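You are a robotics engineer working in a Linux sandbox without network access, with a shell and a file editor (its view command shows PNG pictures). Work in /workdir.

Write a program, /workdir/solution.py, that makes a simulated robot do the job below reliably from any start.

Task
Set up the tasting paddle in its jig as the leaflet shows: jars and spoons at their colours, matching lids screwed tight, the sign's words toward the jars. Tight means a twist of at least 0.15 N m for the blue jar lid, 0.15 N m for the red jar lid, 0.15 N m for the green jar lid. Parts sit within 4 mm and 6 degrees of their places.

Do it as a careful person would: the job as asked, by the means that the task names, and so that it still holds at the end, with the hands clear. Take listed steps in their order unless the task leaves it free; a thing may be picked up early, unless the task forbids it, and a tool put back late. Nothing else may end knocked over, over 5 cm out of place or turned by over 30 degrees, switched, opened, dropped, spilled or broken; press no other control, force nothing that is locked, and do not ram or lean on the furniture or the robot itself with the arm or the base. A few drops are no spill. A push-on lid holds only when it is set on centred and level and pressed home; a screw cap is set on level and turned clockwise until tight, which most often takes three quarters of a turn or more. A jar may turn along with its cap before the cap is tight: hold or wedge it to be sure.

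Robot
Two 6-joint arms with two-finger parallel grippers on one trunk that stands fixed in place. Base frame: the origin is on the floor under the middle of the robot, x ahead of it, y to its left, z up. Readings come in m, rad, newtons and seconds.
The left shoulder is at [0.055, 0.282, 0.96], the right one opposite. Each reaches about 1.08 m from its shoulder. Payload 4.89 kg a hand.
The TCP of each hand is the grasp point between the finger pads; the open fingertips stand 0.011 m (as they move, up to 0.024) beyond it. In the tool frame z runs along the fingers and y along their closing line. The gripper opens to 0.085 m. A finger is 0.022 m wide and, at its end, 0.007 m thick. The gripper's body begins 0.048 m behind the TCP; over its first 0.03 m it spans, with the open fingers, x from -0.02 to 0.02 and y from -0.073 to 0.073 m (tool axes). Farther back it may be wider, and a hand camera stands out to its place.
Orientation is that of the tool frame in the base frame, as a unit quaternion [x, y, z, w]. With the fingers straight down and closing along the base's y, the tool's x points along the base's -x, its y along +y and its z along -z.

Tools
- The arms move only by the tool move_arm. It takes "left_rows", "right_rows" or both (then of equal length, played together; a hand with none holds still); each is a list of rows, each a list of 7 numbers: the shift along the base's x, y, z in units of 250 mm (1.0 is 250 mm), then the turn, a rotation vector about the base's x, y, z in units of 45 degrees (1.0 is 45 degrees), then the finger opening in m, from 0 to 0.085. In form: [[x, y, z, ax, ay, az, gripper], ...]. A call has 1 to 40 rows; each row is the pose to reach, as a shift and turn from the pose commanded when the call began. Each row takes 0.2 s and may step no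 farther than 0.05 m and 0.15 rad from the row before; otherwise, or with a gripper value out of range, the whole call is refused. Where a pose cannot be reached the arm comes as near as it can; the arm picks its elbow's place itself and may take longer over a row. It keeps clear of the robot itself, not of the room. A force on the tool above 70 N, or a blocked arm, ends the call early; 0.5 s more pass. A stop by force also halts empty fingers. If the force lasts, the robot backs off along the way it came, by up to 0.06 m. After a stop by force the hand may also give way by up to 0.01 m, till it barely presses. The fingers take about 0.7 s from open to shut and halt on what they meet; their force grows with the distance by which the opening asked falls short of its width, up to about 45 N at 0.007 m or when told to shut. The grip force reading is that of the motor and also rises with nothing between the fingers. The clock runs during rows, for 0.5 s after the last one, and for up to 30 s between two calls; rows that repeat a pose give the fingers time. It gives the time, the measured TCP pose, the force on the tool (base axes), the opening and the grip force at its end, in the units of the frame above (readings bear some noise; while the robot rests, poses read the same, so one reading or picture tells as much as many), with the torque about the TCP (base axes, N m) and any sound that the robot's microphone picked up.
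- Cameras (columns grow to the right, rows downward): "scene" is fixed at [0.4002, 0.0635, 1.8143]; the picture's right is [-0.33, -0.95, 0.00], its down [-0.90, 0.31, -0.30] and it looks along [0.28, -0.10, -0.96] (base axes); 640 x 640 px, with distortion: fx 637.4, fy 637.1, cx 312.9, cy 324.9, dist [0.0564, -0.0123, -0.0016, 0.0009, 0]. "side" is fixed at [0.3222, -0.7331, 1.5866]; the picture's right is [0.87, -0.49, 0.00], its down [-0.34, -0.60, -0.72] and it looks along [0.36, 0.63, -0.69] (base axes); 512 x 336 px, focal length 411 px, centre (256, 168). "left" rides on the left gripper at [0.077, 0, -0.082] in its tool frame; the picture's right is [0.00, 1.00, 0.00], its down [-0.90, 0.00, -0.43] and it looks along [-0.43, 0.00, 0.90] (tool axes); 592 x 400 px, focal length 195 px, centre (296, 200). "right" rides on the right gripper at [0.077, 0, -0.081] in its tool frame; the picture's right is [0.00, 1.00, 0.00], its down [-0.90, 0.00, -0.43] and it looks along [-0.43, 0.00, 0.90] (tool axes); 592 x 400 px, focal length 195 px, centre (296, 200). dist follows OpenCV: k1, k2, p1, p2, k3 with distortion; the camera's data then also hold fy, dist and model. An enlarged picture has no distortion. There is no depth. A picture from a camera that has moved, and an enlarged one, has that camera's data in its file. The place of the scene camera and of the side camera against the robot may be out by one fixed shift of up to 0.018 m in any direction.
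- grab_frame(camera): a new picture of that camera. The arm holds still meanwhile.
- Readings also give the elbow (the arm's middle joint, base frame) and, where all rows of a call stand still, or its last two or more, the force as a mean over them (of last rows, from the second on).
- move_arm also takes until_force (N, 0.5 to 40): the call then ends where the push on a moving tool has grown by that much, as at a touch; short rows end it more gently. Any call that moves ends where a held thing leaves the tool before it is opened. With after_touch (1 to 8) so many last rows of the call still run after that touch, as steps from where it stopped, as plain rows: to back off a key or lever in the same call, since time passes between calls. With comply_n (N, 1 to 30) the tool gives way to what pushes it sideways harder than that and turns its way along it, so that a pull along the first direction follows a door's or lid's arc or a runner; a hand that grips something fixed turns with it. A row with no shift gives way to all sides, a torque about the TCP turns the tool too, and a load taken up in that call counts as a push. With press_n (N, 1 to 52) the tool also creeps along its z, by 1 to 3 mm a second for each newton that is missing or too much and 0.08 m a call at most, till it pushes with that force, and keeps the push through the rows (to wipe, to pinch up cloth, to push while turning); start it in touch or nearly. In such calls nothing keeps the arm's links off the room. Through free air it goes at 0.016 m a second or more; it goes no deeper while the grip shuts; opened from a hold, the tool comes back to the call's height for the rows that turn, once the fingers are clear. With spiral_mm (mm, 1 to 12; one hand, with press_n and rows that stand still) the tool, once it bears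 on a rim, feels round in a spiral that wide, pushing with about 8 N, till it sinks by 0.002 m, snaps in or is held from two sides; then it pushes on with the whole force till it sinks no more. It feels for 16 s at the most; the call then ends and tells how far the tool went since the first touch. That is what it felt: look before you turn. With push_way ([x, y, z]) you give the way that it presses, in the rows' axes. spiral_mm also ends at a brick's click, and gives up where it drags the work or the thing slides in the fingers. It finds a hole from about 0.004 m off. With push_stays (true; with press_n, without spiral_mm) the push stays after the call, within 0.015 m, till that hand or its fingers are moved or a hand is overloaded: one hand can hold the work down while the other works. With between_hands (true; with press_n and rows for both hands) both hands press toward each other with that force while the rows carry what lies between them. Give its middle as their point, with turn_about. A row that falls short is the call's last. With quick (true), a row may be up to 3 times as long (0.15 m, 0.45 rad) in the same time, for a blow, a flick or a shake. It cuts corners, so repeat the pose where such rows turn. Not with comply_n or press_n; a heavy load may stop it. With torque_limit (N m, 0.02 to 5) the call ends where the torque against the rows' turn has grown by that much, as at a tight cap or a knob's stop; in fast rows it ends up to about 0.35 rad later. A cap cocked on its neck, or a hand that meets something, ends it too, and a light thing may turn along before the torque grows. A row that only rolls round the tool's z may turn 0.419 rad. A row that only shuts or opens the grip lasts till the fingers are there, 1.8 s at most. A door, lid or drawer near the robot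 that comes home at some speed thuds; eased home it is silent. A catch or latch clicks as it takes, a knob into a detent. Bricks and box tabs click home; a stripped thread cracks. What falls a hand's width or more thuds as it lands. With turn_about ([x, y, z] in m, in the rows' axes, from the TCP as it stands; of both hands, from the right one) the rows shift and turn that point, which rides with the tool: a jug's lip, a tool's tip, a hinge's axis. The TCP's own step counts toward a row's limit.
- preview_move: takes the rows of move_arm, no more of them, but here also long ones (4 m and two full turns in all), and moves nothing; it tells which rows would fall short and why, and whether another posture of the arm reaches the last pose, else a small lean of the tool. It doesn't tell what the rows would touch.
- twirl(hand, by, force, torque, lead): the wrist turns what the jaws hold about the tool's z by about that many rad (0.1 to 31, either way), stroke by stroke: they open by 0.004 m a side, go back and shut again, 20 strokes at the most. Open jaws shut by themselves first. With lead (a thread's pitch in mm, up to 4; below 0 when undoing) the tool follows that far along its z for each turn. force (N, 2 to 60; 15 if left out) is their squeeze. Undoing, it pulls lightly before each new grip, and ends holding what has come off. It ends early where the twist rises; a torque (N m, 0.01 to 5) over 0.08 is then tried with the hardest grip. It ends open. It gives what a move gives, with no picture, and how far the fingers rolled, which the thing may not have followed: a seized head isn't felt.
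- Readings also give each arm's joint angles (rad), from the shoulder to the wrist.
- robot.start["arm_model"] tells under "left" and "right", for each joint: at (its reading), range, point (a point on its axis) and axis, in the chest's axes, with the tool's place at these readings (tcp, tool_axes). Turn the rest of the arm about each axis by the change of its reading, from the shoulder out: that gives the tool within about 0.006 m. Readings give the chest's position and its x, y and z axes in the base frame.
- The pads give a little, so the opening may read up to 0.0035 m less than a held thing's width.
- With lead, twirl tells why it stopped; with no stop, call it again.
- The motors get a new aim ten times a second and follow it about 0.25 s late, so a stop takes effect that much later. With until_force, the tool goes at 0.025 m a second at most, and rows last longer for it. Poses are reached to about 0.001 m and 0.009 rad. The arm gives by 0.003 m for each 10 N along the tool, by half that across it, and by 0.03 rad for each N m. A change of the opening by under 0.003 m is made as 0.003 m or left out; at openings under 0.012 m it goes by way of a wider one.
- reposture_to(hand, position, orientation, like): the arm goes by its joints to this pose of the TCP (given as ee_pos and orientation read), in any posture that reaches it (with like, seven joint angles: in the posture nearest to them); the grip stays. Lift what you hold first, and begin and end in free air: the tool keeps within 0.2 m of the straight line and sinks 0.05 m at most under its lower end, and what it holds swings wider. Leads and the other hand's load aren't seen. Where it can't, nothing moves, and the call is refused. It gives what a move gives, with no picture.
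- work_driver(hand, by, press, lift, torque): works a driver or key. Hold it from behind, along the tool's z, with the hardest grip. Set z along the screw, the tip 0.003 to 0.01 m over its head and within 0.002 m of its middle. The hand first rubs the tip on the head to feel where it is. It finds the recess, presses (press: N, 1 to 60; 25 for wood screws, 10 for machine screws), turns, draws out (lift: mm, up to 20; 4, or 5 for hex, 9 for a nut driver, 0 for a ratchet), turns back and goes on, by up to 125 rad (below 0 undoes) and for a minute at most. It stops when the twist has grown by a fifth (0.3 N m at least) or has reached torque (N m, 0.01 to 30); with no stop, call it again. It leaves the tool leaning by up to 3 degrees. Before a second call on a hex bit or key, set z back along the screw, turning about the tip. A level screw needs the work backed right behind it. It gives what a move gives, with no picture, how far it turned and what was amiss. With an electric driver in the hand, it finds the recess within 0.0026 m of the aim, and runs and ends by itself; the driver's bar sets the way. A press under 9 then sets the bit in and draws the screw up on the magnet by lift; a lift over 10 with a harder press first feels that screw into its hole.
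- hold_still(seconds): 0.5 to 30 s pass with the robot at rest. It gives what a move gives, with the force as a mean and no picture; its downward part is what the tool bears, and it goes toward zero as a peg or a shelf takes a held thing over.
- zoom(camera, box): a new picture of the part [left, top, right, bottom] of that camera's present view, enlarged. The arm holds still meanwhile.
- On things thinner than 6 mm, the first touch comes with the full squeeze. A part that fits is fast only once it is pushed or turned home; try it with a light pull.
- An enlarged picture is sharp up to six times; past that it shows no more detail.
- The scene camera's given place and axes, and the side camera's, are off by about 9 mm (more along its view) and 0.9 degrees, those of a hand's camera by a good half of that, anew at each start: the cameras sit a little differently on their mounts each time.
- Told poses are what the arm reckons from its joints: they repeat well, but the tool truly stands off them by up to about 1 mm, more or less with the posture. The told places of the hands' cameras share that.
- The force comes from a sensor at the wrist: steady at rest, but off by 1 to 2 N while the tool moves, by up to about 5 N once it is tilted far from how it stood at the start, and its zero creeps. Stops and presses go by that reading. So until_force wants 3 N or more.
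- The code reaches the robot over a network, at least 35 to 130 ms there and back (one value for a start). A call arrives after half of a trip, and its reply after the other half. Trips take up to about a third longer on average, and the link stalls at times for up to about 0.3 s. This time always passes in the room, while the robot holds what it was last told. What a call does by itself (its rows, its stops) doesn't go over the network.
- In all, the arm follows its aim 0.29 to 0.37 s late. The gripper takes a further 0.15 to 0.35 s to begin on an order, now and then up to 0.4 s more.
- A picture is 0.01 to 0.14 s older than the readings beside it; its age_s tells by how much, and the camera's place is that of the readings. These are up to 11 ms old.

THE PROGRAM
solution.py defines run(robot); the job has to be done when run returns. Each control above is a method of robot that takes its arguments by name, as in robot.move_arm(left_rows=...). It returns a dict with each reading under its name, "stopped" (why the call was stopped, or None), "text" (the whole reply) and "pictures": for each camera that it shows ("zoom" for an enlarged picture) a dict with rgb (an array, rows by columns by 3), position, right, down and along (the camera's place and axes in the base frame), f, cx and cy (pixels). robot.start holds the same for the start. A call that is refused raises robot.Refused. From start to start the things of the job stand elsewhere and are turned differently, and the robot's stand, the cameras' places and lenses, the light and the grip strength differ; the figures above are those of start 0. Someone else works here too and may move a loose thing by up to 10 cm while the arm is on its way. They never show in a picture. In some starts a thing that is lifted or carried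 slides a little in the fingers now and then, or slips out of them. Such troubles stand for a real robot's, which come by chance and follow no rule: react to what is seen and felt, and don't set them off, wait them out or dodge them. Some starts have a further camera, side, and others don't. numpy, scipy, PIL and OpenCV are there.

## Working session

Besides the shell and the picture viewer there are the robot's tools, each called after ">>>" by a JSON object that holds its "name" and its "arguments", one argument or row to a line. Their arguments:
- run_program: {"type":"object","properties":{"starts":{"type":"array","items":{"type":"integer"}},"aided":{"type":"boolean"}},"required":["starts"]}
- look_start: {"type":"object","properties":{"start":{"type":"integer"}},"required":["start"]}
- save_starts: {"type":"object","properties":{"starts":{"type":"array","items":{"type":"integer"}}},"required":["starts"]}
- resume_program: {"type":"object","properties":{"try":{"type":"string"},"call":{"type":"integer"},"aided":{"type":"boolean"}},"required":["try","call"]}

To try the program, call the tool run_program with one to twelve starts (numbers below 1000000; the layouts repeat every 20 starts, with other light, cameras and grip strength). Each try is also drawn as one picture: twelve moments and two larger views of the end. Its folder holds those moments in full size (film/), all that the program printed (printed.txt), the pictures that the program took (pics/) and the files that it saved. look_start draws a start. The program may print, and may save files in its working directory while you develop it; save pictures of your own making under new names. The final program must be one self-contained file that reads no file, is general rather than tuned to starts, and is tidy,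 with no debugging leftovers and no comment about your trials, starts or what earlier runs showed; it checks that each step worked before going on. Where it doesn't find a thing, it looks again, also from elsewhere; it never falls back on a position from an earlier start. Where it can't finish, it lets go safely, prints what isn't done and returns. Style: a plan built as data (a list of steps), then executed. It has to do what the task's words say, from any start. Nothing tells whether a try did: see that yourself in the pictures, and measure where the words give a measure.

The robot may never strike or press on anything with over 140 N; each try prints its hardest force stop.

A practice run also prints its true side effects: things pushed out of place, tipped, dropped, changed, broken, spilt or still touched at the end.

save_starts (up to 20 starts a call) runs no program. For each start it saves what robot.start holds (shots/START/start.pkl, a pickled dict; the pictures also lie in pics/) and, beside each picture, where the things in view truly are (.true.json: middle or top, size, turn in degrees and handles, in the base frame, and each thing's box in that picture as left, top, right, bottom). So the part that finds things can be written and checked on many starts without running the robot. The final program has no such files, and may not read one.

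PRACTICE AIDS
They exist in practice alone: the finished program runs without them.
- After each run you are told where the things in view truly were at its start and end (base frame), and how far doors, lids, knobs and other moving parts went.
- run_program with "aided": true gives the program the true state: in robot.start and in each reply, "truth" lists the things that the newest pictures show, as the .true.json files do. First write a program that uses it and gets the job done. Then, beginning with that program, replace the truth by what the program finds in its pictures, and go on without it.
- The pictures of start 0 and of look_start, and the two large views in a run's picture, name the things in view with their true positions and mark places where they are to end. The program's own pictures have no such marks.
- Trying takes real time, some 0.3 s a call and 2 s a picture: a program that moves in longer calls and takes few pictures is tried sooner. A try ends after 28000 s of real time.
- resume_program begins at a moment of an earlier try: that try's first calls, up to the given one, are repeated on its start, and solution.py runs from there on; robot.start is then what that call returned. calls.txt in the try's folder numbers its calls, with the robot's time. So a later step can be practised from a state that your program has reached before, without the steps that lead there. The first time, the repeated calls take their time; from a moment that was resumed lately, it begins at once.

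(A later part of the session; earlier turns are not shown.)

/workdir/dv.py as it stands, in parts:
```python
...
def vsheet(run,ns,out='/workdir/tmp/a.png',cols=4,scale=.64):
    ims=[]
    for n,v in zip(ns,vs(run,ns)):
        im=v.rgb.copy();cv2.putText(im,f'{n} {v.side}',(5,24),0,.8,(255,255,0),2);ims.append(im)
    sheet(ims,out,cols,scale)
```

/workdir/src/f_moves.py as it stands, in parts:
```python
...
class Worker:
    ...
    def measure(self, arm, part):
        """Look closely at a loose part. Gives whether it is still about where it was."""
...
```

>>> {"name": "run_program", "arguments": {
  "starts": [9,0,7,2,4,13],
  "aided": true
}}

```text
start 9: the program ran to its end; ended at 564 s after 208 calls; force stops 0; side effects: none; picture: runs/014_start9/film.png
truly, at the start (base frame, m): blue sample jar middle [0.619, 0.197, 0.773], turned 1.0 degrees; blue tasting spoon middle [0.763, -0.345, 0.798], turned -90.0 degrees; red sample jar middle [0.64, 0.321, 0.773], turned 66.0 degrees; red tasting spoon middle [0.763, -0.225, 0.798], turned -90.0 degrees; green sample jar middle [0.535, 0.185, 0.773], turned -23.0 degrees; green tasting spoon middle [0.763, -0.285, 0.798], turned -90.0 degrees; tasting sign middle [0.783, 0.235, 0.8], turned -90.0 degrees; blue jar lid middle [0.53, -0.254, 0.755], turned -113.0 degrees; red jar lid middle [0.595, -0.413, 0.747], turned 127.0 degrees; green jar lid middle [0.677, -0.209, 0.755], turned 97.0 degrees; tasting board middle [0.675, -0.025, 0.752], turned -90.0 degrees; walnut paddle middle [0.71, -0.025, 0.761], turned -90.0 degrees
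truly, at the end (base frame, m): blue sample jar middle [0.693, 0.054, 0.783], turned -63.0 degrees; blue tasting spoon middle [0.763, -0.344, 0.797], turned -90.0 degrees; red sample jar middle [0.693, -0.024, 0.783], turned -1.0 degrees; red tasting spoon middle [0.763, -0.224, 0.797], turned -90.0 degrees; green sample jar middle [0.694, -0.102, 0.783], turned -23.0 degrees; green tasting spoon middle [0.763, -0.284, 0.797], turned -90.0 degrees; tasting sign middle [0.783, 0.236, 0.8], turned -90.0 degrees; blue jar lid middle [0.693, 0.054, 0.805], turned -177.0 degrees; red jar lid middle [0.693, -0.024, 0.805], turned 134.0 degrees; green jar lid middle [0.578, -0.217, 0.755], turned 100.0 degrees; tasting board middle [0.675, -0.024, 0.752], turned -90.0 degrees; walnut paddle middle [0.71, -0.024, 0.761], turned -90.0 degrees; tasting leaflet middle [1.004, -0.105, 0.873], turned -97.0 degrees
72
[175 480]     stroke 52 125 [ 0.6919 -0.0257  0.8231] [ 0.  -0.1  0.3] -0.01 0.0572
[176 482]     stroke 2 125 [ 0.692  -0.0253  0.8238] [0.  0.1 0.3] 0.0 0.0452
[177 489]     stroke 31 -110 [ 0.693  -0.0249  0.8208] [0.9 0.1 5.8] 0.11 0.0452
[178 491]     stroke 2 -110 [ 0.6929 -0.0249  0.8208] [-0.3  0.2  0.5] 0.0 0.0567
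[179 498]     stroke 36 60 [ 0.6912 -0.0256  0.8202] [-0.2  0.2  0. ] 0.0 0.0567
[180 501]     stroke 2 60 [ 0.6916 -0.0259  0.8202] [ 0.1  0.1 -0.4] 0.0 0.0452
[181 502]     stroke 2 60 [ 0.6911 -0.0256  0.8202] [ 5.2 -6.4 12.7] -0.01 0.0452
[182 504]     stroke 6 46 [ 0.6907 -0.025   0.8204] [  5.1 -11.   11.3] 0.19 0.0452
[183 506]     stroke 6 32 [ 0.6908 -0.0244  0.8204] [  2.7 -11.4  10. ] 0.18 0.0452
[184 508]     stroke 6 18 [ 0.6911 -0.0239  0.8204] [  0.4 -12.   10.5] 0.25 0.0452
[185 510]     stroke 6 4 [ 0.6914 -0.0227  0.8203] [ -5.4 -10.8  12.3] 0.16 0.0452
[186 512]     stroke 6 -10 [ 0.6922 -0.0228  0.8201] [ -4.5 -11.4  10. ] 0.21 0.0452
[187 514]     stroke 7 -10 [ 0.6922 -0.0241  0.82  ] [-0.6  2.9  4.5] 0.01 0.0452
[193 526]     follow [-0.5  0.8 -0.1] [0.75 0.88] [ 0.709  -0.026   0.7744]
[193 526]     anchor 191 [-0.   0.8 -1.1] [0.88]
[193 526]     anchor 193 [ 0.5  0.6 -1.1] [0.96]
[193 526] confirm red lid [-0.3  0.5  0.2] 1.9 [0.98 0.92] [ 0.693 -0.025  0.806] err [-0.5 -1.5  0.6] tilt 1.9/0
[193 526] route green lid right lean 0 pick yaw -60 place yaw 0 open 0.064 direct
[197 536]   at green lid [ 0.676 -0.21   0.754] err [-0.5 -1.7 -1.1] tilt 0.8/0
[197 536] route green lid right lean 0 pick yaw -60 place yaw 0 open 0.064 direct
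[200 542] green lid: it was moved
[200 542] route green lid right lean 0 pick yaw -60 place yaw 0 open 0.064 direct
[208 564] Traceback (most recent call last):
  File "solution.py", line 1489, in run
    try: _run(Spy(robot))
         ~~~~^^^^^^^^^^^^
  File "solution.py", line 1402, in run
    action(job, *arguments)
    ~~~~~~^^^^^^^^^^^^^^^^^
  File "solution.py", line 1087, in install
    if self.attempt(part):
       ~~~~~~~~~~~~^^^^^^
  File "solution.py", line 1101, in attempt
    if not self.measure(arm, part):
           ~~~~~~~~~~~~^^^^^^^^^^^
  File "solution.py", line 995, in measure
    if self.bench.refit(part, views):
       ~~~~~~~~~~~~~~~~^^^^^^^^^^^^^
  File "solution.py", line 818, in refit
    [pose(part.pose[:3, 3], rest[:3, :3]) for rest in part.rests[1:]])
          ~~~~~~~~~^^^^^^^
TypeError: 'NoneType' object is not subscriptable

[208 564] real 751 cpu 47

start 0: the program ran to its end; ended at 2364 s after 800 calls; force stops 0; side effects: none; picture: runs/014_start0/film.png
truly, at the start (base frame, m): blue sample jar middle [0.776, 0.119, 0.773], turned -9.0 degrees; blue tasting spoon middle [0.863, -0.395, 0.798], turned -90.0 degrees; red sample jar middle [0.698, 0.276, 0.773], turned 3.0 degrees; red tasting spoon middle [0.863, -0.275, 0.798], turned -90.0 degrees; green sample jar middle [0.605, 0.158, 0.769], turned 115.0 degrees; green tasting spoon middle [0.863, -0.335, 0.798], turned -90.0 degrees; tasting sign middle [0.883, 0.185, 0.8], turned -90.0 degrees; blue jar lid middle [0.626, -0.222, 0.755], turned -86.0 degrees; red jar lid middle [0.667, -0.386, 0.755], turned 18.0 degrees; green jar lid middle [0.745, -0.268, 0.755], turned -4.0 degrees; walnut paddle middle [0.81, -0.075, 0.761], turned -90.0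 degrees; tasting board middle [0.775, -0.075, 0.752], turned -90.0 degrees
truly, at the end (base frame, m): blue sample jar middle [0.794, 0.004, 0.783], turned -77.0 degrees; blue tasting spoon middle [0.828, -0.031, 0.807], turned -90.0 degrees; red sample jar middle [0.794, -0.074, 0.783], turned -66.0 degrees; red tasting spoon middle [0.828, -0.108, 0.807], turned -91.0 degrees; green sample jar middle [0.604, 0.158, 0.769], turned 116.0 degrees; green tasting spoon middle [0.811, -0.326, 0.759], turned -95.0 degrees; tasting sign middle [0.857, -0.074, 0.81], turned -90.0 degrees; blue jar lid middle [0.794, 0.004, 0.805], turned -153.0 degrees; red jar lid middle [0.794, -0.074, 0.805], turned -51.0 degrees; green jar lid middle [0.745, -0.268, 0.755], turned -4.0 degrees
 direct
[744 2202]   last look [1.]
[749 2219] green spoon: the left arm was stopped on its way: the arm fell short
[752 2232]   ! move_arm {'until_force': 4} stopped in row 9 (right hand): the force on the tool changed by as much as was asked; the commanded pose now lies on the row's line, as far along as t  
[754 2236] route sign left lean 30 pick yaw 88 place yaw 90 open 0.023 direct
[759 2251]   at sign [0.883 0.185 0.8  ] err [-0.1  0.1  0.1] tilt 2.8/3
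[759 2251] route sign left lean 30 pick yaw 89 place yaw 90 open 0.023 direct
[762 2259]   last look [1. 1.]
[767 2276]   witness right [ 0.6421 -0.0756  1.012 ] 0
[769 2276]     anchor 768 [0.4 1.2 0.5] [0.83]
[769 2276]     anchor 769 [-0.4  0.1 -0.4] [0.96]
[769 2276]   held sign shift [ 0.7 -0.5  0. ] rot [-0.   0.3 -0. ] [ 0.858 -0.076  0.841] err [ 0.  -1.  -0.3] tilt 0.3/0 [1.]
[771 2282]   ! move_arm {'until_force': 5} stopped in row 20 (left hand): the force on the tool changed by as much as was asked; the commanded pose now lies on the row's line, as far along as t  
[772 2287]   inserted, left [ 0.6 -0.2 -0.1] [-1.3  0.4  1.5]
[775 2294] sign: the left arm was stopped on its way: the arm fell short
[775 2294] route sign right lean 0 pick yaw -90 place yaw -90 open 0.023 direct
[780 2310]   at sign [ 0.857 -0.075  0.809] err [-1.4 -0.9 -0.8] tilt 0.1/0
[780 2310] route sign right lean 0 pick yaw -90 place yaw -90 open 0.023 direct
[783 2317]   last look [1.   0.99]
[788 2331]   witness left [ 0.6418 -0.0752  1.0105] 0
[790 2331]     anchor 789 [-0.7  1.3  0.3] [0.88]
[790 2331]     anchor 790 [0.5 0.8 1. ] [0.77]
[790 2331]   held sign shift [-1.1  1.  -0.6] rot [ 0.  0. -0.] [ 0.859 -0.076  0.841] err [ 0.5 -1.5 -1. ] tilt 0.1/0 [1.]
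[792 2338]   ! move_arm {'until_force': 5} stopped in row 19 (right hand): the force on the tool changed by as much as was asked; the commanded pose now lies on the row's line, as far along as   
[793 2343]   inserted, left [ 0.6  0.1 -1.1] [ 0.5 -1.6  2.4]
[799 2359]     follow [-1.4  0.1 -0. ] [0.42 0.72] [ 0.8095 -0.0754  0.7739]
[799 2359]     anchor 797 [-0.4  0.7 -1.8] [0.65]
[799 2359]     anchor 799 [-1.  -0.1 -0.7] [0.72]
[799 2359] confirm sign [-0.2  0.6 -0.3] 0.1 [1. 1.] [ 0.857 -0.075  0.81 ] err [ 0.3 -0.7  0.1] tilt 0.1/0
[800 2364] Not done: green jar (it was not found).
[800 2364] Not done: green lid (an earlier step failed).
[800 2364] Not done: green spoon (the left arm was stopped on its way: the arm fell short).
[800 2364] real 2990 cpu 237

start 7: the program ran to its end; ended at 946 s after 319 calls; force stops 0; side effects: none; picture: runs/014_start7/film.png
truly, at the start (base frame, m): blue sample jar middle [0.792, 0.261, 0.773], turned -174.0 degrees; blue tasting spoon middle [0.913, -0.295, 0.798], turned -90.0 degrees; red sample jar middle [0.79, 0.406, 0.769], turned 4.0 degrees; red tasting spoon middle [0.913, -0.175, 0.798], turned -90.0 degrees; green sample jar middle [0.7, 0.249, 0.773], turned 0.0 degrees; green tasting spoon middle [0.913, -0.235, 0.798], turned -90.0 degrees; tasting sign middle [0.933, 0.285, 0.8], turned -90.0 degrees; blue jar lid middle [0.673, -0.194, 0.755], turned 0.0 degrees; red jar lid middle [0.837, -0.318, 0.755], turned -155.0 degrees; green jar lid middle [0.835, -0.201, 0.755], turned -143.0 degrees; tasting board middle [0.825, 0.025, 0.752], turned -90.0 degrees; walnut paddle middle [0.86, 0.025, 0.761], turned -90.0 degrees
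truly, at the end (base frame, m): blue sample jar middle [0.843, 0.105, 0.783], turned 116.0 degrees; blue tasting spoon middle [0.912, -0.294, 0.797], turned -90.0 degrees; red sample jar middle [0.843, 0.027, 0.783], turned -61.0 degrees; red tasting spoon middle [0.88, -0.008, 0.807], turned -90.0 degrees; green sample jar middle [0.843, -0.051, 0.783], turned -78.0 degrees; green tasting spoon middle [0.912, -0.234, 0.797], turned -90.0 degrees; tasting sign middle [0.908, 0.026, 0.81], turned -90.0 degrees; blue jar lid middle [0.843, 0.105, 0.805], turned -71.0 degrees; red jar lid middle [0.843, 0.027, 0.805], turned 137.0 degrees; green jar lid middle [0.843, -0.051, 0.805], turned 155.0 degrees
as was asked; the commanded pose now lies on the row's line, as far along as t  
[283 836]   ! move_arm {'press_n': 8, 'spiral_mm': 3, 'push_way': [0, 0, -1]} stopped in row 4 (left hand): it sank and bears again, or is held from two sides; the commanded pose is now the measured one  ['the left tool went since the first touch: [0.0009, 0.0002, -0.0159]']
[284 842]   inserted, left [ 0.2  0.1 -7.2] [ 0.  -1.6  2.5]
[287 849] sign: the left arm was stopped on its way: the arm fell short
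[287 849] route sign left lean 30 pick yaw 90 place yaw 90 open 0.023 direct
[291 861]   at sign [0.908 0.028 0.812] err [-0.1  2.3  1.5] tilt 0.3/0
[291 861] route sign left lean 30 pick yaw 90 place yaw 90 open 0.023 direct
[293 867] sign: the left arm was stopped on its way: the arm fell short
[293 867] route sign left lean 30 pick yaw 90 place yaw 90 open 0.023 direct
[297 878]   at sign [0.908 0.028 0.812] err [-0.1  2.1  1.6] tilt 0.3/0
[297 878] route sign left lean 30 pick yaw 90 place yaw 90 open 0.023 direct
[298 881] sign: the left arm was stopped on its way: the arm fell short
[298 881] route sign left lean 30 pick yaw 90 place yaw 90 open 0.023 direct
[302 892]   at sign [0.908 0.028 0.811] err [0.3 2.2 1.3] tilt 0.2/0
[302 892] route sign left lean 30 pick yaw 90 place yaw 90 open 0.023 direct
[303 896] sign: the left arm was stopped on its way: the arm fell short
[303 896] route sign left lean 30 pick yaw 90 place yaw 90 open 0.023 direct
[307 906]   at sign [0.908 0.028 0.811] err [0.  2.  1.5] tilt 0.2/0
[307 906] route sign left lean 30 pick yaw 90 place yaw 90 open 0.023 direct
[308 911] sign: the left arm was stopped on its way: the arm fell short
[308 911] route sign left lean 30 pick yaw 90 place yaw 90 open 0.023 direct
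[312 922]   at sign [0.908 0.028 0.811] err [0.3 2.2 1.2] tilt 0.2/0
[312 922] route sign left lean 30 pick yaw 90 place yaw 90 open 0.023 direct
[313 926] sign: the left arm was stopped on its way: the arm fell short
[313 926] route sign left lean 30 pick yaw 90 place yaw 90 open 0.023 direct
[317 936]   at sign [0.908 0.028 0.811] err [0.2 2.3 1.3] tilt 0.2/0
[317 936] route sign left lean 30 pick yaw 90 place yaw 90 open 0.023 direct
[318 940] sign: the left arm was stopped on its way: the arm fell short
[319 946] Not done: blue spoon (there is no way to take it).
[319 946] Not done: green spoon (there is no way to take it).
[319 946] Not done: sign (the left arm was stopped on its way: the arm fell short).
[319 946] real 1314 cpu 96

start 2: the program ran to its end; ended at 232 s after 85 calls; force stops 0; side effects: none; picture: runs/014_start2/film.png
truly, at the start (base frame, m): blue sample jar middle [0.723, 0.343, 0.773], turned -42.0 degrees; blue tasting spoon middle [0.863, -0.195, 0.798], turned -90.0 degrees; red sample jar middle [0.847, 0.407, 0.773], turned -178.0 degrees; red tasting spoon middle [0.863, -0.075, 0.798], turned -90.0 degrees; green sample jar middle [0.586, 0.368, 0.762], turned 88.0 degrees; green tasting spoon middle [0.863, -0.135, 0.798], turned -90.0 degrees; tasting sign middle [0.883, 0.385, 0.8], turned -90.0 degrees; blue jar lid middle [0.685, 0.002, 0.755], turned 178.0 degrees; red jar lid middle [0.791, -0.192, 0.755], turned -43.0 degrees; green jar lid middle [0.703, -0.079, 0.755], turned -2.0 degrees
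truly, at the end (base frame, m): blue sample jar middle [0.794, 0.203, 0.783], turned -42.0 degrees; blue tasting spoon middle [0.863, -0.195, 0.798], turned -90.0 degrees; red sample jar middle [0.767, 0.403, 0.773], turned -178.0 degrees; red tasting spoon middle [0.863, -0.075, 0.798], turned -90.0 degrees; green sample jar middle [0.586, 0.368, 0.762], turned 88.0 degrees; green tasting spoon middle [0.863, -0.135, 0.798], turned -90.0 degrees; tasting sign middle [0.883, 0.385, 0.8], turned -90.0 degrees; blue jar lid middle [0.685, 0.002, 0.755], turned 178.0 degrees; red jar lid middle [0.791, -0.192, 0.755], turned -43.0 degrees; green jar lid middle [0.703, -0.079, 0.755], turned -2.0 degrees; walnut paddle middle [0.81, 0.125, 0.761], turned -90.0 degrees; tasting board middle [0.775, 0.125, 0.752], turned -90.0 degrees; orange t-shirt middle [0.765, -0.578, 0.768], its own corners (two of the hem, then the upper outer ends) [[0.767, -0.534, 0.742], [0.755, -0.604, 0.741], [0.831, -0.555, 0.751], [0.795, -0.504, 0.741]], the middle of its top edge [0.799, -0.522, 0.754], 19% lying open
 0.763] err [-2.2  0.2  1.1] tilt 89.4/90
[46 133]   at red lid [ 0.79  -0.193  0.758] err [-1.3 -0.5  2.7] tilt 1.5/0
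[46 133]   at green lid [ 0.703 -0.078  0.756] err [0.3 1.2 0.9] tilt 4.0/0
[46 133]   at red spoon [ 0.862 -0.074  0.799] err [-0.9  0.6  1.4] tilt 1.6/2
[46 133]   at blue lid [0.684 0.002 0.758] err [-0.8  0.3  3. ] tilt 3.4/0
[46 133] route blue jar left lean 0 pick yaw 0 place yaw 0 open 0.062 direct
[51 149]   at blue jar [0.723 0.343 0.774] err [0.5 0.4 0.9] tilt 0.8/0
[51 149] route blue jar left lean 0 pick yaw 0 place yaw 0 open 0.062 direct
[54 156]   last look [0.8]
[59 174]   witness right [0.5851 0.1473 1.0126] 15
[61 174]     anchor 60 [0.8 0.2 0.4] [0.88]
[61 174]     anchor 61 [ 0.2 -0.8 -0.6] [0.87]
[61 174]   held blue jar shift [ 1.2 -0.2 -0.1] rot [ 0.8  0.1 -0. ] [0.792 0.203 0.814] err [-1.  -0.3  0.6] tilt 0.8/0 [0.85 0.86]
[63 180]   ! move_arm {'until_force': 5} stopped in row 19 (left hand): the force on the tool changed by as much as was asked; the commanded pose now lies on the row's line, as far along as t  
[64 186]   inserted, left [0.2 0.2 0.7] [-0.5  0.2  0.1]
[70 198]     follow [0.9 0.4 0. ] [0.73 0.75] [0.8095 0.1249 0.7745]
[70 198]     anchor 68 [0.8 0.  0.1] [0.72]
[70 198]     anchor 70 [0.6 0.3 0.2] [0.77]
[70 198] confirm blue jar [ 0.9  1.1 -0.4] 1.7 [0.69 0.57] [0.794 0.204 0.783] err [0.1 1.  0.1] tilt 1.7/0
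[70 198] route red jar left lean 0 pick yaw 0 place yaw 0 open 0.062 direct
[74 206]   at red jar [0.848 0.407 0.774] err [0.9 0.5 0.9] tilt 1.2/0
[74 206] route red jar left lean 0 pick yaw 0 place yaw 0 open 0.062 direct
[77 213] red jar: it was moved
[77 213] route red jar left lean 0 pick yaw 0 place yaw 0 open 0.062 direct
[85 232] Traceback (most recent call last):
  File "solution.py", line 1489, in run
    try: _run(Spy(robot))
         ~~~~^^^^^^^^^^^^
  File "solution.py", line 1402, in run
    action(job, *arguments)
    ~~~~~~^^^^^^^^^^^^^^^^^
  File "solution.py", line 1087, in install
    if self.attempt(part):
       ~~~~~~~~~~~~^^^^^^
  File "solution.py", line 1101, in attempt
    if not self.measure(arm, part):
           ~~~~~~~~~~~~^^^^^^^^^^^
  File "solution.py", line 995, in measure
    if self.bench.refit(part, views):
       ~~~~~~~~~~~~~~~~^^^^^^^^^^^^^
  File "solution.py", line 818, in refit
    [pose(part.pose[:3, 3], rest[:3, :3]) for rest in part.rests[1:]])
          ~~~~~~~~~^^^^^^^
TypeError: 'NoneType' object is not subscriptable

[85 232] real 298 cpu 34

start 4: the program ran to its end; ended at 2551 s after 883 calls; force stops 0; side effects: none; picture: runs/014_start4/film.png
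truly, at the start (base frame, m): blue sample jar middle [0.61, 0.3, 0.773], turned 129.0 degrees; blue tasting spoon middle [0.763, -0.245, 0.798], turned -90.0 degrees; red sample jar middle [0.693, 0.404, 0.773], turned -122.0 degrees; red tasting spoon middle [0.763, -0.125, 0.798], turned -90.0 degrees; green sample jar middle [0.513, 0.258, 0.77], turned 34.0 degrees; green tasting spoon middle [0.763, -0.185, 0.798], turned -90.0 degrees; tasting sign middle [0.783, 0.335, 0.8], turned -90.0 degrees; blue jar lid middle [0.563, -0.094, 0.755], turned -180.0 degrees; red jar lid middle [0.624, -0.281, 0.755], turned -16.0 degrees; green jar lid middle [0.629, -0.155, 0.755], turned 10.0 degrees; walnut paddle middle [0.71, 0.075, 0.761], turned -90.0 degrees; tasting board middle [0.675, 0.075, 0.752], turned -90.0 degrees
truly, at the end (base frame, m): blue sample jar middle [0.606, 0.304, 0.773], turned 123.0 degrees; blue tasting spoon middle [0.728, 0.119, 0.807], turned -90.0 degrees; red sample jar middle [0.689, 0.407, 0.773], turned -124.0 degrees; red tasting spoon middle [0.728, 0.041, 0.807], turned -90.0 degrees; green sample jar middle [0.513, 0.258, 0.77], turned 35.0 degrees; green tasting spoon middle [0.73, -0.037, 0.807], turned -90.0 degrees; tasting sign middle [0.758, 0.075, 0.81], turned -90.0 degrees; blue jar lid middle [0.563, -0.094, 0.755], turned -180.0 degrees; red jar lid middle [0.624, -0.281, 0.755], turned -16.0 degrees; green jar lid middle [0.629, -0.155, 0.755], turned 10.0 degrees; orange t-shirt middle [0.665, -0.628, 0.768], its own corners (two of the hem, then the upper outer ends) [[0.667, -0.584, 0.742], [0.655, -0.654, 0.741], [0.731, -0.605, 0.751], [0.695, -0.554, 0.741]], the middle of its top edge [0.699, -0.572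, 0.754], 19% lying open
4 direct
[839 2429]   at green spoon [ 0.764 -0.185  0.799] err [1.2 0.3 1.9] tilt 2.4/2
[839 2429] route green spoon right lean 0 pick yaw -89 place yaw -90 open 0.024 direct
[842 2436]   last look [1.]
[847 2452]   witness left [ 0.5129 -0.0367  1.0119] 0
[849 2452]     anchor 848 [1.4 0.3 0.4] [0.97]
[849 2452]     anchor 849 [ 0.2 -0.4  0.1] [0.8]
[849 2452]   held green spoon shift [ 0.2 -0.5  0.9] rot [-0.1 -0.1 -0.1] [ 0.727 -0.037  0.837] err [0.4 0.4 0.8] tilt 0.2/0 [1.   0.55]
[851 2459]   ! move_arm {'until_force': 5} stopped in row 19 (right hand): the force on the tool changed by as much as was asked; the commanded pose now lies on the row's line, as far along as   
[852 2464]   inserted, left [0.1 0.2 0.7] [ 0.4 -1.2  0.9]
[858 2480]     follow [1.7 0.3 0. ] [0.97 0.95] [0.7098 0.0752 0.7742]
[858 2480]     anchor 856 [ 1.3 -0.   0.6] [0.97]
[858 2480]     anchor 858 [1.1 0.3 0. ] [0.99]
[858 2480] confirm green spoon [ 1.4 -0.4  0.9] 2.1 [0.97 0.94] [ 0.729 -0.037  0.809] err [-0.7 -0.2  1.6] tilt 2.1/2
[858 2480] route sign left lean 0 pick yaw 88 place yaw 90 open 0.023 direct
[863 2494]   at sign [0.781 0.335 0.8  ] err [-1.7 -0.   0.2] tilt 2.1/2
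[863 2494] route sign left lean 0 pick yaw 89 place yaw 90 open 0.023 direct
[866 2501]   last look [1. 1.]
[871 2518]   witness right [0.5416 0.0766 1.0117] 0
[873 2518]     anchor 872 [-0.8  0.2 -0. ] [0.74]
[873 2518]     anchor 873 [0.8 0.  0.8] [1.]
[873 2518]   held sign shift [-0.3  0.3  0.4] rot [ 0.  -0.   0.1] [0.758 0.075 0.84 ] err [ 0.6  0.5 -0.7] tilt 0.0/0 [1.]
[875 2525]   ! move_arm {'until_force': 5} stopped in row 19 (left hand): the force on the tool changed by as much as was asked; the commanded pose now lies on the row's line, as far along as t  
[876 2530]   inserted, left [ 0.1  0.1 -0.9] [ 0.6 -0.3  0.6]
[882 2546]     follow [-1.2  0.4 -0. ] [0.68 0.54] [0.7098 0.0752 0.7742]
[882 2546]     anchor 880 [-1.1  0.4 -0.4] [0.74]
[882 2546]     anchor 882 [-1.   0.3 -0.3] [0.46]
[882 2546] confirm sign [ 0.2 -0.6 -0.4] 0.2 [1. 1.] [0.758 0.075 0.81 ] err [ 0.1 -0.3  0.3] tilt 0.2/0
[883 2551] Not done: blue jar (the right arm was stopped on its way: the arm fell short).
[883 2551] Not done: red jar (it slipped out of the fingers).
[883 2551] Not done: green jar (it was not found).
[883 2551] Not done: blue lid (an earlier step failed).
[883 2551] Not done: red lid (an earlier step failed).
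[883 2551] Not done: green lid (an earlier step failed).
[883 2551] real 3381 cpu 272

start 13: the program ran to its end; ended at 1452 s after 481 calls; force stops 0; side effects: none; picture: runs/014_start13/film.png
truly, at the start (base frame, m): blue sample jar middle [0.645, 0.366, 0.773], turned 22.0 degrees; blue tasting spoon middle [0.763, -0.195, 0.798], turned -90.0 degrees; red sample jar middle [0.631, 0.438, 0.773], turned -107.0 degrees; red tasting spoon middle [0.763, -0.075, 0.798], turned -90.0 degrees; green sample jar middle [0.564, 0.29, 0.773], turned 178.0 degrees; green tasting spoon middle [0.763, -0.135, 0.798], turned -90.0 degrees; tasting sign middle [0.783, 0.385, 0.8], turned -90.0 degrees; blue jar lid middle [0.528, -0.114, 0.755], turned 31.0 degrees; red jar lid middle [0.671, -0.25, 0.752], turned 76.0 degrees; green jar lid middle [0.655, -0.049, 0.755], turned -170.0 degrees; orange t-shirt middle [0.665, -0.578, 0.768], its own corners (two of the hem, then the upper outer ends) [[0.667, -0.534, 0.742], [0.655, -0.604, 0.741], [0.731, -0.555, 0.751], [0.695, -0.504, 0.741]], the middle of its top edge [0.699, -0.522, 0.754], 19% lying open
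truly, at the end (base frame, m): blue sample jar middle [0.644, 0.367, 0.773], turned 21.0 degrees; blue tasting spoon middle [0.728, 0.17, 0.807], turned -89.0 degrees; red sample jar middle [0.63, 0.434, 0.773], turned -108.0 degrees; red tasting spoon middle [0.728, 0.092, 0.807], turned -90.0 degrees; green sample jar middle [0.694, 0.048, 0.783], turned 110.0 degrees; green tasting spoon middle [0.73, 0.013, 0.807], turned -90.0 degrees; tasting sign middle [0.719, 0.386, 0.759], turned -90.0 degrees; blue jar lid middle [0.528, -0.114, 0.755], turned 31.0 degrees; red jar lid middle [0.671, -0.25, 0.752], turned 76.0 degrees; green jar lid middle [0.694, 0.048, 0.805], turned -164.0 degrees; walnut paddle middle [0.71, 0.126, 0.761], turned -90.0 degrees; orange t-shirt middle [0.665, -0.578, 0.768], its own corners (two of the hem, then the upper outer ends) [[0.667, -0.534, 0.742], [0.655, -0.604, 0.741], [0.731, -0.555, 0.751], [0.695, -0.504, 0.741]], the middle of its top edge [0.699, -0.522, 0.754], 19% lying open; tasting board middle [0.675, 0.125, 0.752], turned -90.0 degrees; tasting leaflet middle [1.005, 0.123, 0.873], turned -101.0 degrees
0.2] rot [ 0.  -0.2  0.1] [0.76  0.125 0.841] err [1.5 0.  0.4] tilt 0.2/0 [1.]
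[451 1369]   ! move_arm {'press_n': 8, 'spiral_mm': 3, 'push_way': [0, 0, -1]}   []
[454 1373]   witness right [0.5418 0.125  1.0122] 0
[456 1373]     anchor 455 [-1.3  1.3  1.3] [0.84]
[456 1373]     anchor 456 [0.  0.3 0.2] [0.98]
[456 1373]   held sign shift [-0.3  0.4  0.9] rot [0.  0.3 0. ] [0.759 0.125 0.841] err [ 1.9  0.5 -0.3] tilt 0.3/0 [1.]
[459 1390]   ! move_arm {'press_n': 8, 'spiral_mm': 3, 'push_way': [0, 0, -1]}   []
[462 1394]   witness right [0.5418 0.125  1.0122] 0
[464 1394]     anchor 463 [-1.1  1.3  1.3] [0.83]
[464 1394]     anchor 464 [0.1 0.3 0.2] [0.97]
[464 1394]   held sign shift [-0.5  0.2 -0.4] rot [-0.  -0.3  0. ] [0.759 0.125 0.842] err [ 1.8  0.2 -0. ] tilt 0.3/0 [1.]
[467 1411]   ! move_arm {'press_n': 8, 'spiral_mm': 3, 'push_way': [0, 0, -1]}   []
[468 1413] sign: it did not go into its seat
[471 1427]   ! move_arm {'until_force': 4} stopped in row 10 (left hand): the force on the tool changed by as much as was asked; the commanded pose now lies on the row's line, as far along as t  
[473 1431] route sign left lean 0 pick yaw -90 place yaw -90 open 0.023 direct
[481 1452] Traceback (most recent call last):
  File "solution.py", line 1489, in run
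    try: _run(Spy(robot))
         ~~~~^^^^^^^^^^^^
  File "solution.py", line 1402, in run
    action(job, *arguments)
    ~~~~~~^^^^^^^^^^^^^^^^^
  File "solution.py", line 1087, in install
    if self.attempt(part):
       ~~~~~~~~~~~~^^^^^^
  File "solution.py", line 1101, in attempt
    if not self.measure(arm, part):
           ~~~~~~~~~~~~^^^^^^^^^^^
  File "solution.py", line 995, in measure
    if self.bench.refit(part, views):
       ~~~~~~~~~~~~~~~~^^^^^^^^^^^^^
  File "solution.py", line 819, in refit
    where, quality = self.fit_resting(part, views, guesses)
                     ~~~~~~~~~~~~~~~~^^^^^^^^^^^^^^^^^^^^^^
  File "solution.py", line 790, in fit_resting
    scores = sum(contrast(view, part, guess, shifts) for view in views)
  File "solution.py", line 790, in <genexpr>
    scores = sum(contrast(view, part, guess, shifts) for view in views)
                 ~~~~~~~~^^^^^^^^^^^^^^^^^^^^^^^^^^^
  File "solution.py", line 437, in contrast
    placed = inverse(view.pose) @ where
             ~~~~~~~~~~~~~~~~~~~^~~~~~~
ValueError: matmul: Input operand 1 does not have enough dimensions (has 0, gufunc core with signature (n?,k),(k,m?)->(n?,m?) requires 1)

[481 1452] real 1846 cpu 92
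```

```bash
cd /workdir
for s in 0 4; do echo == $s; grep -v -E "anchor|  at |stroke|follow|witness|until_force" runs/014_start$s/printed.txt | cut -c1-170 | head -90; done
```

```text
== 0
[15 38] calib left [ 0.8103 -0.0752  0.7742] -0.28 [ 1.4 -0.9 -6.9] [1.0013 1.     0.9987]
[28 68] calib right [ 0.8087 -0.0756  0.7736] 0.14 [ 1.  -1.6 -2.9] [1.0512 0.9927 0.9527]
[82 249] route blue jar left lean 0 pick yaw 0 place yaw 0 open 0.062 direct
[87 264] route blue jar left lean 0 pick yaw 0 place yaw 0 open 0.062 direct
[90 271]   last look [0.72]
[97 288]   held blue jar shift [ 0.9 -0.4 -0.2] rot [0.4 0.3 0. ] [0.792 0.002 0.813] err [-0.7 -0.8  0.1] tilt 0.5/0 [0.84 0.85]
[100 299]   inserted, left [0.4 0.1 0.3] [-0.2 -0.4  0.9]
[106 311] confirm blue jar [ 1.   0.9 -0.4] 0.9 [0.61 0.69] [0.794 0.003 0.783] err [-0.8  0.4 -0.5] tilt 0.9/0
[106 311] route red jar left lean 0 pick yaw 0 place yaw 0 open 0.062 direct
[110 321] route red jar left lean 0 pick yaw 0 place yaw 0 open 0.062 direct
[113 328]   last look [0.88]
[120 347]   held red jar shift [ 1.8 -0.8 -0.1] rot [ 0.3  1.2 -0. ] [ 0.791 -0.076  0.813] err [-1.5 -0.2  0. ] tilt 1.2/0 [0.79 0.77]
[123 355]   ! move_arm {'press_n': 8, 'spiral_mm': 3, 'push_way': [0, 0, -1]} stopped in row 4 (left hand): it sank and bears again, or is held from two sides; the comman
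[124 359]   inserted, left [-0.8 -0.4  0.2] [-1.   0.2  1.4]
[130 371] confirm red jar [0.8 0.1 0.5] 0.7 [0.84 0.83] [ 0.794 -0.075  0.783] err [-0.8 -0.3  0.4] tilt 0.7/0
[183 526] green jar: it was not found
[237 684] green jar: it was not found
[291 838] green jar: it was not found
[345 991] green jar: it was not found
[399 1144] green jar: it was not found
[453 1298] green jar: it was not found
[507 1453] green jar: it was not found
[507 1453] route blue lid left lean 0 pick yaw 0 place yaw 0 open 0.064 direct
[512 1470] route blue lid left lean 0 pick yaw 0 place yaw 0 open 0.064 direct
[515 1476]   last look [0.66]
[522 1494]   held blue lid shift [ 2.  -0.6  0.7] rot [-0.1  0.7  0. ] [0.791 0.002 0.83 ] err [-0.9 -1.1 -0.8] tilt 0.7/0 [0.82 0.87]
[525 1504]   inserted, left [-0.6 -0.3 -0.9] [ 0.1 -1.2  0.5]
[547 1570] confirm blue lid [0.9 1.  0.2] 0.4 [0.79 1.  ] [0.794 0.004 0.805] err [ 0.1 -0.5  0.1] tilt 0.4/0
[547 1570] route red lid right lean 0 pick yaw 0 place yaw 0 open 0.064 direct
[552 1584] route red lid right lean 0 pick yaw 0 place yaw 0 open 0.064 direct
[555 1591]   last look [0.97]
[562 1610]   held red lid shift [-1.  -1.1  0.8] rot [ 0.4 -0.7 -0. ] [ 0.794 -0.077  0.83 ] err [-0.6 -0.5 -0.9] tilt 0.8/1 [0.95 0.92]
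[565 1621]   inserted, left [-0.8 -0.5 -0.5] [1.3 0.  0.9]
[587 1687] confirm red lid [-0.3  0.8  0.4] 2.6 [0.98 0.9 ] [ 0.793 -0.075  0.805] err [-0.9 -0.7  0.3] tilt 2.6/0
[587 1687] route blue spoon right lean 0 pick yaw -85 place yaw -90 open 0.024 direct
[591 1697] route blue spoon right lean 0 pick yaw -89 place yaw -90 open 0.024 direct
[594 1704]   last look [1.]
[601 1724]   held blue spoon shift [-1.4 -0.3 -1.5] rot [-0.1  0.7 -0. ] [ 0.827 -0.033  0.839] err [ 0.1 -1.8  0.9] tilt 0.7/0 [0.89 0.5 ]
[604 1748]   ! move_arm {'press_n': 8, 'spiral_mm': 3, 'push_way': [0, 0, -1]}   ['the right tool went since the first touch: [0.0006, -0.0011, -0.0002]']
[605 1753]   inserted, left [ 0.7 -1.3 -4.2] [0.  2.5 6.1]
[611 1769] confirm blue spoon [ 0.5 -0.1  0.5] 0.2 [0.96 0.92] [ 0.828 -0.031  0.808] err [-0.  -0.5  0.9] tilt 0.2/0
[611 1769] route red spoon right lean 0 pick yaw -88 place yaw -90 open 0.024 direct
[615 1778] route red spoon right lean 10 pick yaw -90 place yaw -90 open 0.024 direct
[618 1785]   last look [1.]
[625 1803]   held red spoon shift [-0.3  0.4 -1.2] rot [-0.1 -0.1  0. ] [ 0.828 -0.11   0.839] err [ 0.  -0.8  0.6] tilt 0.2/0 [0.98 0.68]
[628 1826]   ! move_arm {'press_n': 8, 'spiral_mm': 3, 'push_way': [0, 0, -1]}   ['the right tool went since the first touch: [0.0008, -0.0018, -0.0002]']
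[629 1832]   inserted, left [ 1.2 -3.2 -2.7] [-1.3  4.6  8. ]
[635 1848] confirm red spoon [0.2 0.1 0.6] 0.2 [0.94 0.94] [ 0.828 -0.109  0.808] err [-0.2 -1.3  1. ] tilt 0.2/0
[635 1848] route green spoon right lean 0 pick yaw -82 place yaw -90 open 0.024 direct
[639 1858] route green spoon right lean 0 pick yaw -90 place yaw -90 open 0.024 direct
[642 1865]   last look [1.]
[647 1882] green spoon: the left arm was stopped on its way: the arm fell short
[652 1900] route green spoon right lean 0 pick yaw -90 place yaw -90 open 0.024 direct
[656 1912] route green spoon right lean 0 pick yaw -90 place yaw -90 open 0.024 direct
[659 1920]   last look [1.]
[664 1937] green spoon: the left arm was stopped on its way: the arm fell short
[669 1953] route green spoon right lean 0 pick yaw -90 place yaw -90 open 0.024 direct
[673 1966] route green spoon right lean 20 pick yaw -90 place yaw -90 open 0.024 direct
[676 1976]   last look [1.]
[681 1993] green spoon: the left arm was stopped on its way: the arm fell short
[686 2011] route green spoon right lean 20 pick yaw -90 place yaw -90 open 0.024 direct
[690 2025] route green spoon right lean 10 pick yaw -90 place yaw -90 open 0.024 direct
[693 2032]   last look [0.97]
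[698 2049] green spoon: the left arm was stopped on its way: the arm fell short
[703 2067] route green spoon right lean 10 pick yaw -90 place yaw -90 open 0.024 direct
[707 2080] route green spoon right lean 0 pick yaw -90 place yaw -90 open 0.024 direct
[710 2087]   last look [1.]
[715 2104] green spoon: the left arm was stopped on its way: the arm fell short
[720 2120] route green spoon right lean 10 pick yaw -90 place yaw -90 open 0.024 direct
[724 2133] route green spoon right lean 30 pick yaw -90 place yaw -90 open 0.024 direct
[727 2144]   last look [0.18 0.01]
[732 2162] green spoon: the left arm was stopped on its way: the arm fell short
[737 2180] route green spoon right lean 20 pick yaw -90 place yaw -90 open 0.024 direct
[741 2193] route green spoon right lean 20 pick yaw -90 place yaw -90 open 0.024 direct
[744 2202]   last look [1.]
[749 2219] green spoon: the left arm was stopped on its way: the arm fell short
[754 2236] route sign left lean 30 pick yaw 88 place yaw 90 open 0.023 direct
[759 2251] route sign left lean 30 pick yaw 89 place yaw 90 open 0.023 direct
[762 2259]   last look [1. 1.]
[769 2276]   held sign shift [ 0.7 -0.5  0. ] rot [-0.   0.3 -0. ] [ 0.858 -0.076  0.841] err [ 0.  -1.  -0.3] tilt 0.3/0 [1.]
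[772 2287]   inserted, left [ 0.6 -0.2 -0.1] [-1.3  0.4  1.5]
[775 2294] sign: the left arm was stopped on its way: the arm fell short
[775 2294] route sign right lean 0 pick yaw -90 place yaw -90 open 0.023 direct
[780 2310] route sign right lean 0 pick yaw -90 place yaw -90 open 0.023 direct
[783 2317]   last look [1.   0.99]
[790 2331]   held sign shift [-1.1  1.  -0.6] rot [ 0.  0. -0.] [ 0.859 -0.076  0.841] err [ 0.5 -1.5 -1. ] tilt 0.1/0 [1.]
[793 2343]   inserted, left [ 0.6  0.1 -1.1] [ 0.5 -1.6  2.4]
[799 2359] confirm sign [-0.2  0.6 -0.3] 0.1 [1. 1.] [ 0.857 -0.075  0.81 ] err [ 0.3 -0.7  0.1] tilt 0.1/0
[800 2364] Not done: green jar (it was not found).
[800 2364] Not done: green lid (an earlier step failed).
== 4
[17 39] calib left [0.7088 0.0749 0.7737] -0.44 [-2.9 -4.8 -0.5] [1.0525 0.9783 0.9646]
[30 72] calib right [0.7109 0.0755 0.7748] 0.02 [-3.8  3.3 -2. ] [1.0271 0.9822 0.9907]
[82 241] route blue jar left lean 0 pick yaw 0 place yaw 0 open 0.062 direct
[87 255] route blue jar left lean 0 pick yaw 0 place yaw 0 open 0.062 direct
[90 262]   last look [0.87]
[95 279] blue jar: the right arm was stopped on its way: the arm fell short
[100 297] route blue jar left lean 0 pick yaw 0 place yaw 0 open 0.062 direct
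[104 306] route blue jar left lean 0 pick yaw 0 place yaw 0 open 0.062 direct
[107 312]   last look [0.87]
[112 330] blue jar: the right arm was stopped on its way: the arm fell short
[117 347] route blue jar left lean 0 pick yaw 0 place yaw 0 open 0.062 direct
[121 357] route blue jar left lean 0 pick yaw 0 place yaw 0 open 0.062 direct
[124 364]   last look [0.87]
[129 381] blue jar: the right arm was stopped on its way: the arm fell short
[134 399] route blue jar left lean 0 pick yaw 0 place yaw 0 open 0.062 direct
[138 408] route blue jar left lean 0 pick yaw 0 place yaw 0 open 0.062 direct
[141 415]   last look [0.88]
[146 433] blue jar: the right arm was stopped on its way: the arm fell short
[151 450] route blue jar left lean 0 pick yaw 0 place yaw 0 open 0.062 direct
[155 460] route blue jar left lean 0 pick yaw 0 place yaw 0 open 0.062 direct
[158 466]   last look [0.84]
[162 476]   ! move_arm {} stopped in row 5 (left hand): the held thing left the tool; the commanded pose is now the measured one  
[162 476] blue jar: the left arm was stopped on its way: stopped in row 5 (left hand): the held thing left the tool; the commanded pose is now the measured one
[166 484] route blue jar left lean 0 pick yaw 0 place yaw 0 open 0.062 direct
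[170 498] route blue jar left lean 0 pick yaw 0 place yaw 0 open 0.062 direct
[173 505]   last look [0.81]
[178 522] blue jar: the right arm was stopped on its way: the arm fell short
[183 540] route blue jar left lean 0 pick yaw 0 place yaw 0 open 0.062 direct
[187 550] route blue jar left lean 0 pick yaw 0 place yaw 0 open 0.062 direct
[190 556]   last look [0.81]
[195 574] blue jar: the right arm was stopped on its way: the arm fell short
[200 591] route red jar left lean 0 pick yaw 0 place yaw 0 open 0.062 direct
[204 600] route red jar left lean 0 pick yaw 0 place yaw 0 open 0.062 direct
[207 607]   last look [0.89]
[214 627]   held red jar shift [-0.3  0.3 -0.3] rot [ 0.5  1.2 -0. ] [0.694 0.076 0.814] err [-1.1  0.5  0.5] tilt 1.3/0 [0.81 0.8 ]
[217 644]   ! move_arm {'press_n': 8, 'spiral_mm': 3, 'push_way': [0, 0, -1]}   []
[222 648]   held red jar shift [ 0.4 -0.  -0.8] rot [ 0.1  0.1 -0. ] [0.693 0.075 0.814] err [-0.7  0.2  1. ] tilt 0.1/1 [0.87 0.88]
[225 664]   ! move_arm {'press_n': 8, 'spiral_mm': 3, 'push_way': [0, 0, -1]}   []
[230 668]   held red jar shift [-0.4  0.6  0.1] rot [ 0.1 -0.3 -0. ] [0.694 0.076 0.813] err [-0.9 -0.1  0.2] tilt 0.3/1 [0.93 0.87]
[233 685]   ! move_arm {'press_n': 8, 'spiral_mm': 3, 'push_way': [0, 0, -1]}   []
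[234 687] red jar: it did not go into its seat
[239 706] route red jar left lean 0 pick yaw 0 place yaw 0 open 0.062 direct
[243 715] route red jar left lean 0 pick yaw 0 place yaw 0 open 0.062 direct
[246 721]   last look [0.89]
[253 740]   held red jar shift [-0.6 -0.1 -0.1] rot [ 0.4  0.9 -0. ] [0.694 0.075 0.813] err [-0.7  0.1  0.3] tilt 0.9/0 [0.84 0.86]
[256 757]   ! move_arm {'press_n': 8, 'spiral_mm': 3, 'push_way': [0, 0, -1]}   []
[261 761]   held red jar shift [0.4 0.  0. ] rot [0.1 0.3 0. ] [0.693 0.075 0.813] err [-0.7  0.2  0.2] tilt 0.3/1 [0.87 0.89]
[264 778]   ! move_arm {'press_n': 8, 'spiral_mm': 3, 'push_way': [0, 0, -1]}   []
[269 782]   held red jar shift [-0.1 -0.8 -0.2] rot [-0.  -0.4  0. ] [0.694 0.074 0.813] err [-1.2  0.5  0.5] tilt 0.4/1 [0.93 0.91]
[272 799]   ! move_arm {'press_n': 8, 'spiral_mm': 3, 'push_way': [0, 0, -1]}   []
[273 801] red jar: it did not go into its seat
[278 820] route red jar left lean 0 pick yaw 0 place yaw 0 open 0.062 direct
[282 829] route red jar left lean 0 pick yaw 0 place yaw 0 open 0.062 direct
[285 835]   last look [0.88]
[292 855]   held red jar shift [-0.7  0.1 -0.5] rot [ 0.6  0.7 -0. ] [0.694 0.075 0.814] err [-0.7  0.3  0.7] tilt 0.9/0 [0.85 0.84]
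[295 871]   ! move_arm {'press_n': 8, 'spiral_mm': 3, 'push_way': [0, 0, -1]}   []
[300 875]   held red jar shift [-0.1  0.2  0.4] rot [ 0.  0. -0.] [0.694 0.075 0.813] err [-1.3  0.4  0.8] tilt 0.0/1 [0.83 0.88]
[303 892]   ! move_arm {'press_n': 8, 'spiral_mm': 3, 'push_way': [0, 0, -1]}   []
[308 896]   held red jar shift [-0.2  0.1 -0.4] rot [ 0.  0. -0.] [0.694 0.075 0.814] err [-1.1  0.3  0.6] tilt 0.0/1 [0.91 0.88]
[311 912]   ! move_arm {'press_n': 8, 'spiral_mm': 3, 'push_way': [0, 0, -1]}   []
[312 914] red jar: it did not go into its seat
[317 933] route red jar left lean 0 pick yaw 0 place yaw 0 open 0.062 direct
[321 942] route red jar left lean 0 pick yaw 0 place yaw 0 open 0.062 direct
[324 949]   last look [0.89]
[327 956]   ! move_arm {} stopped in row 7 (left hand): the held thing left the tool; the commanded pose is now the measured one  
[328 962] red jar: it slipped out of the fingers
[332 971] route red jar left lean 0 pick yaw 0 place yaw 0 open 0.062 direct
[336 983] route red jar left lean 0 pick yaw 0 place yaw 0 open 0.062 direct
[339 990]   last look [0.88]
[346 1009]   held red jar shift [-0.5  0.1 -0. ] rot [ 0.5  0.6 -0. ] [0.694 0.075 0.813] err [-0.8  0.3  0.3] tilt 0.8/0 [0.85 0.88]
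[349 1026]   ! move_arm {'press_n': 8, 'spiral_mm': 3, 'push_way': [0, 0, -1]}   []
[354 1030]   held red jar shift [-0.3 -0.   0.3] rot [ 0.1 -0.1 -0. ] [0.694 0.075 0.813] err [-1.1  0.2  0.9] tilt 0.1/1 [0.89 0.91]
[357 1046]   ! move_arm {'press_n': 8, 'spiral_mm': 3, 'push_way': [0, 0, -1]}   []
[362 1050]   held red jar shift [-0.3 -0.  -0.2] rot [ 0.1 -0.  -0. ] [0.694 0.075 0.813] err [-1.1  0.2  0.4] tilt 0.1/1 [0.85 0.89]
[365 1066]   ! move_arm {'press_n': 8, 'spiral_mm': 3, 'push_way': [0, 0, -1]}   []
[366 1068] red jar: it did not go into its seat
[371 1086] route red jar left lean 0 pick yaw 0 place yaw 0 open 0.062 direct
[375 1095] route red jar left lean 0 pick yaw 0 place yaw 0 open 0.062 direct
[378 1101]   last look [0.88]
[385 1120]   held red jar shift [-0.2 -0.6 -0.5] rot [ 0.5  0.5 -0. ] [0.694 0.075 0.814] err [-1.2  0.6  0.8] tilt 0.7/0 [0.91 0.87]
[388 1137]   ! move_arm {'press_n': 8, 'spiral_mm': 3, 'push_way': [0, 0, -1]}   []
[393 1141]   held red jar shift [ 0.2  0.6 -0.4] rot [ 0.2 -0.1 -0. ] [0.693 0.076 0.814] err [-0.5 -0.2  0.6] tilt 0.2/1 [0.93 0.88]
[396 1157]   ! move_arm {'press_n': 8, 'spiral_mm': 3, 'push_way': [0, 0, -1]}   []
[401 1161]   held red jar shift [-0.4 -0.1  1. ] rot [-0.1  0.2  0. ] [0.694 0.075 0.812] err [-0.9  0.1  0.2] tilt 0.2/1 [0.89 0.89]
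[404 1177]   ! move_arm {'press_n': 8, 'spiral_mm': 3, 'push_way': [0, 0, -1]}   []
[405 1178] red jar: it did not go into its seat
[410 1197] route red jar left lean 0 pick yaw 0 place yaw 0 open 0.062 direct
[414 1206] route red jar left lean 0 pick yaw 0 place yaw 0 open 0.062 direct
[417 1212]   last look [0.87]
[420 1220]   ! move_arm {} stopped in row 7 (left hand): the held thing left the tool; the commanded pose is now the measured one  
```

```bash
cd /workdir && sed -n '/^\[207 /,/^\[234 /p' runs/014_start4/printed.txt | cut -c1-330; sed -n '205,236p' runs/014_start4/calls.txt | tr '\n' ';'; python -c "
from dv import *
vsheet('014_start4',[213,214,221,222,229,230,161-3,170],cols=4,scale=.64)"
```

```text
[207 607]   last look [0.89]
[212 627]   witness right [0.4774 0.0765 1.0117] 0
[214 627]     anchor 213 [-1.3  0.1  0.7] [0.92]
[214 627]     anchor 214 [ 0.8 -0.1  1.1] [1.]
[214 627]   held red jar shift [-0.3  0.3 -0.3] rot [ 0.5  1.2 -0. ] [0.694 0.076 0.814] err [-1.1  0.5  0.5] tilt 1.3/0 [0.81 0.8 ]
[217 644]   ! move_arm {'press_n': 8, 'spiral_mm': 3, 'push_way': [0, 0, -1]}   []
[220 648]   witness right [0.4774 0.0765 1.0117] 0
[222 648]     anchor 221 [-1.4 -0.   0.5] [0.86]
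[222 648]     anchor 222 [ 0.9 -0.   1.1] [1.]
[222 648]   held red jar shift [ 0.4 -0.  -0.8] rot [ 0.1  0.1 -0. ] [0.693 0.075 0.814] err [-0.7  0.2  1. ] tilt 0.1/1 [0.87 0.88]
[225 664]   ! move_arm {'press_n': 8, 'spiral_mm': 3, 'push_way': [0, 0, -1]}   []
[228 668]   witness right [0.4774 0.0765 1.0117] 0
[230 668]     anchor 229 [-1.3 -0.1  0.5] [0.88]
[230 668]     anchor 230 [ 0.9 -0.1  1. ] [1.]
[230 668]   held red jar shift [-0.4  0.6  0.1] rot [ 0.1 -0.3 -0. ] [0.694 0.076 0.813] err [-0.9 -0.1  0.2] tilt 0.3/1 [0.93 0.87]
[233 685]   ! move_arm {'press_n': 8, 'spiral_mm': 3, 'push_way': [0, 0, -1]}   []
[234 687] red jar: it did not go into its seat
205 603.4 s move_arm;206 607.4 s move_arm;207 607.5 s zoom;208 610.9 s move_arm;209 613.3 s move_arm;210 615.4 s move_arm;211 621.2 s move_arm;212 626.6 s move_arm;213 626.7 s zoom;214 626.9 s zoom;215 628.6 s move_arm;216 630.9 s move_arm;217 643.7 s move_arm;218 645.2 s move_arm;219 646.6 s move_arm;220 647.7 s move_arm;221 647.8 s zoom;222 648.0 s zoom;223 649.6 s move_arm;224 651.8 s move_arm;225 664.5 s move_arm;226 666.1 s move_arm;227 667.4 s move_arm;228 668.4 s move_arm;229 668.5 s zoom;230 668.6 s zoom;231 670.4 s move_arm;232 672.3 s move_arm;233 685.0 s move_arm;234 686.6 s move_arm;235 692.0 s move_arm;236 697.8 s move_arm;
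```

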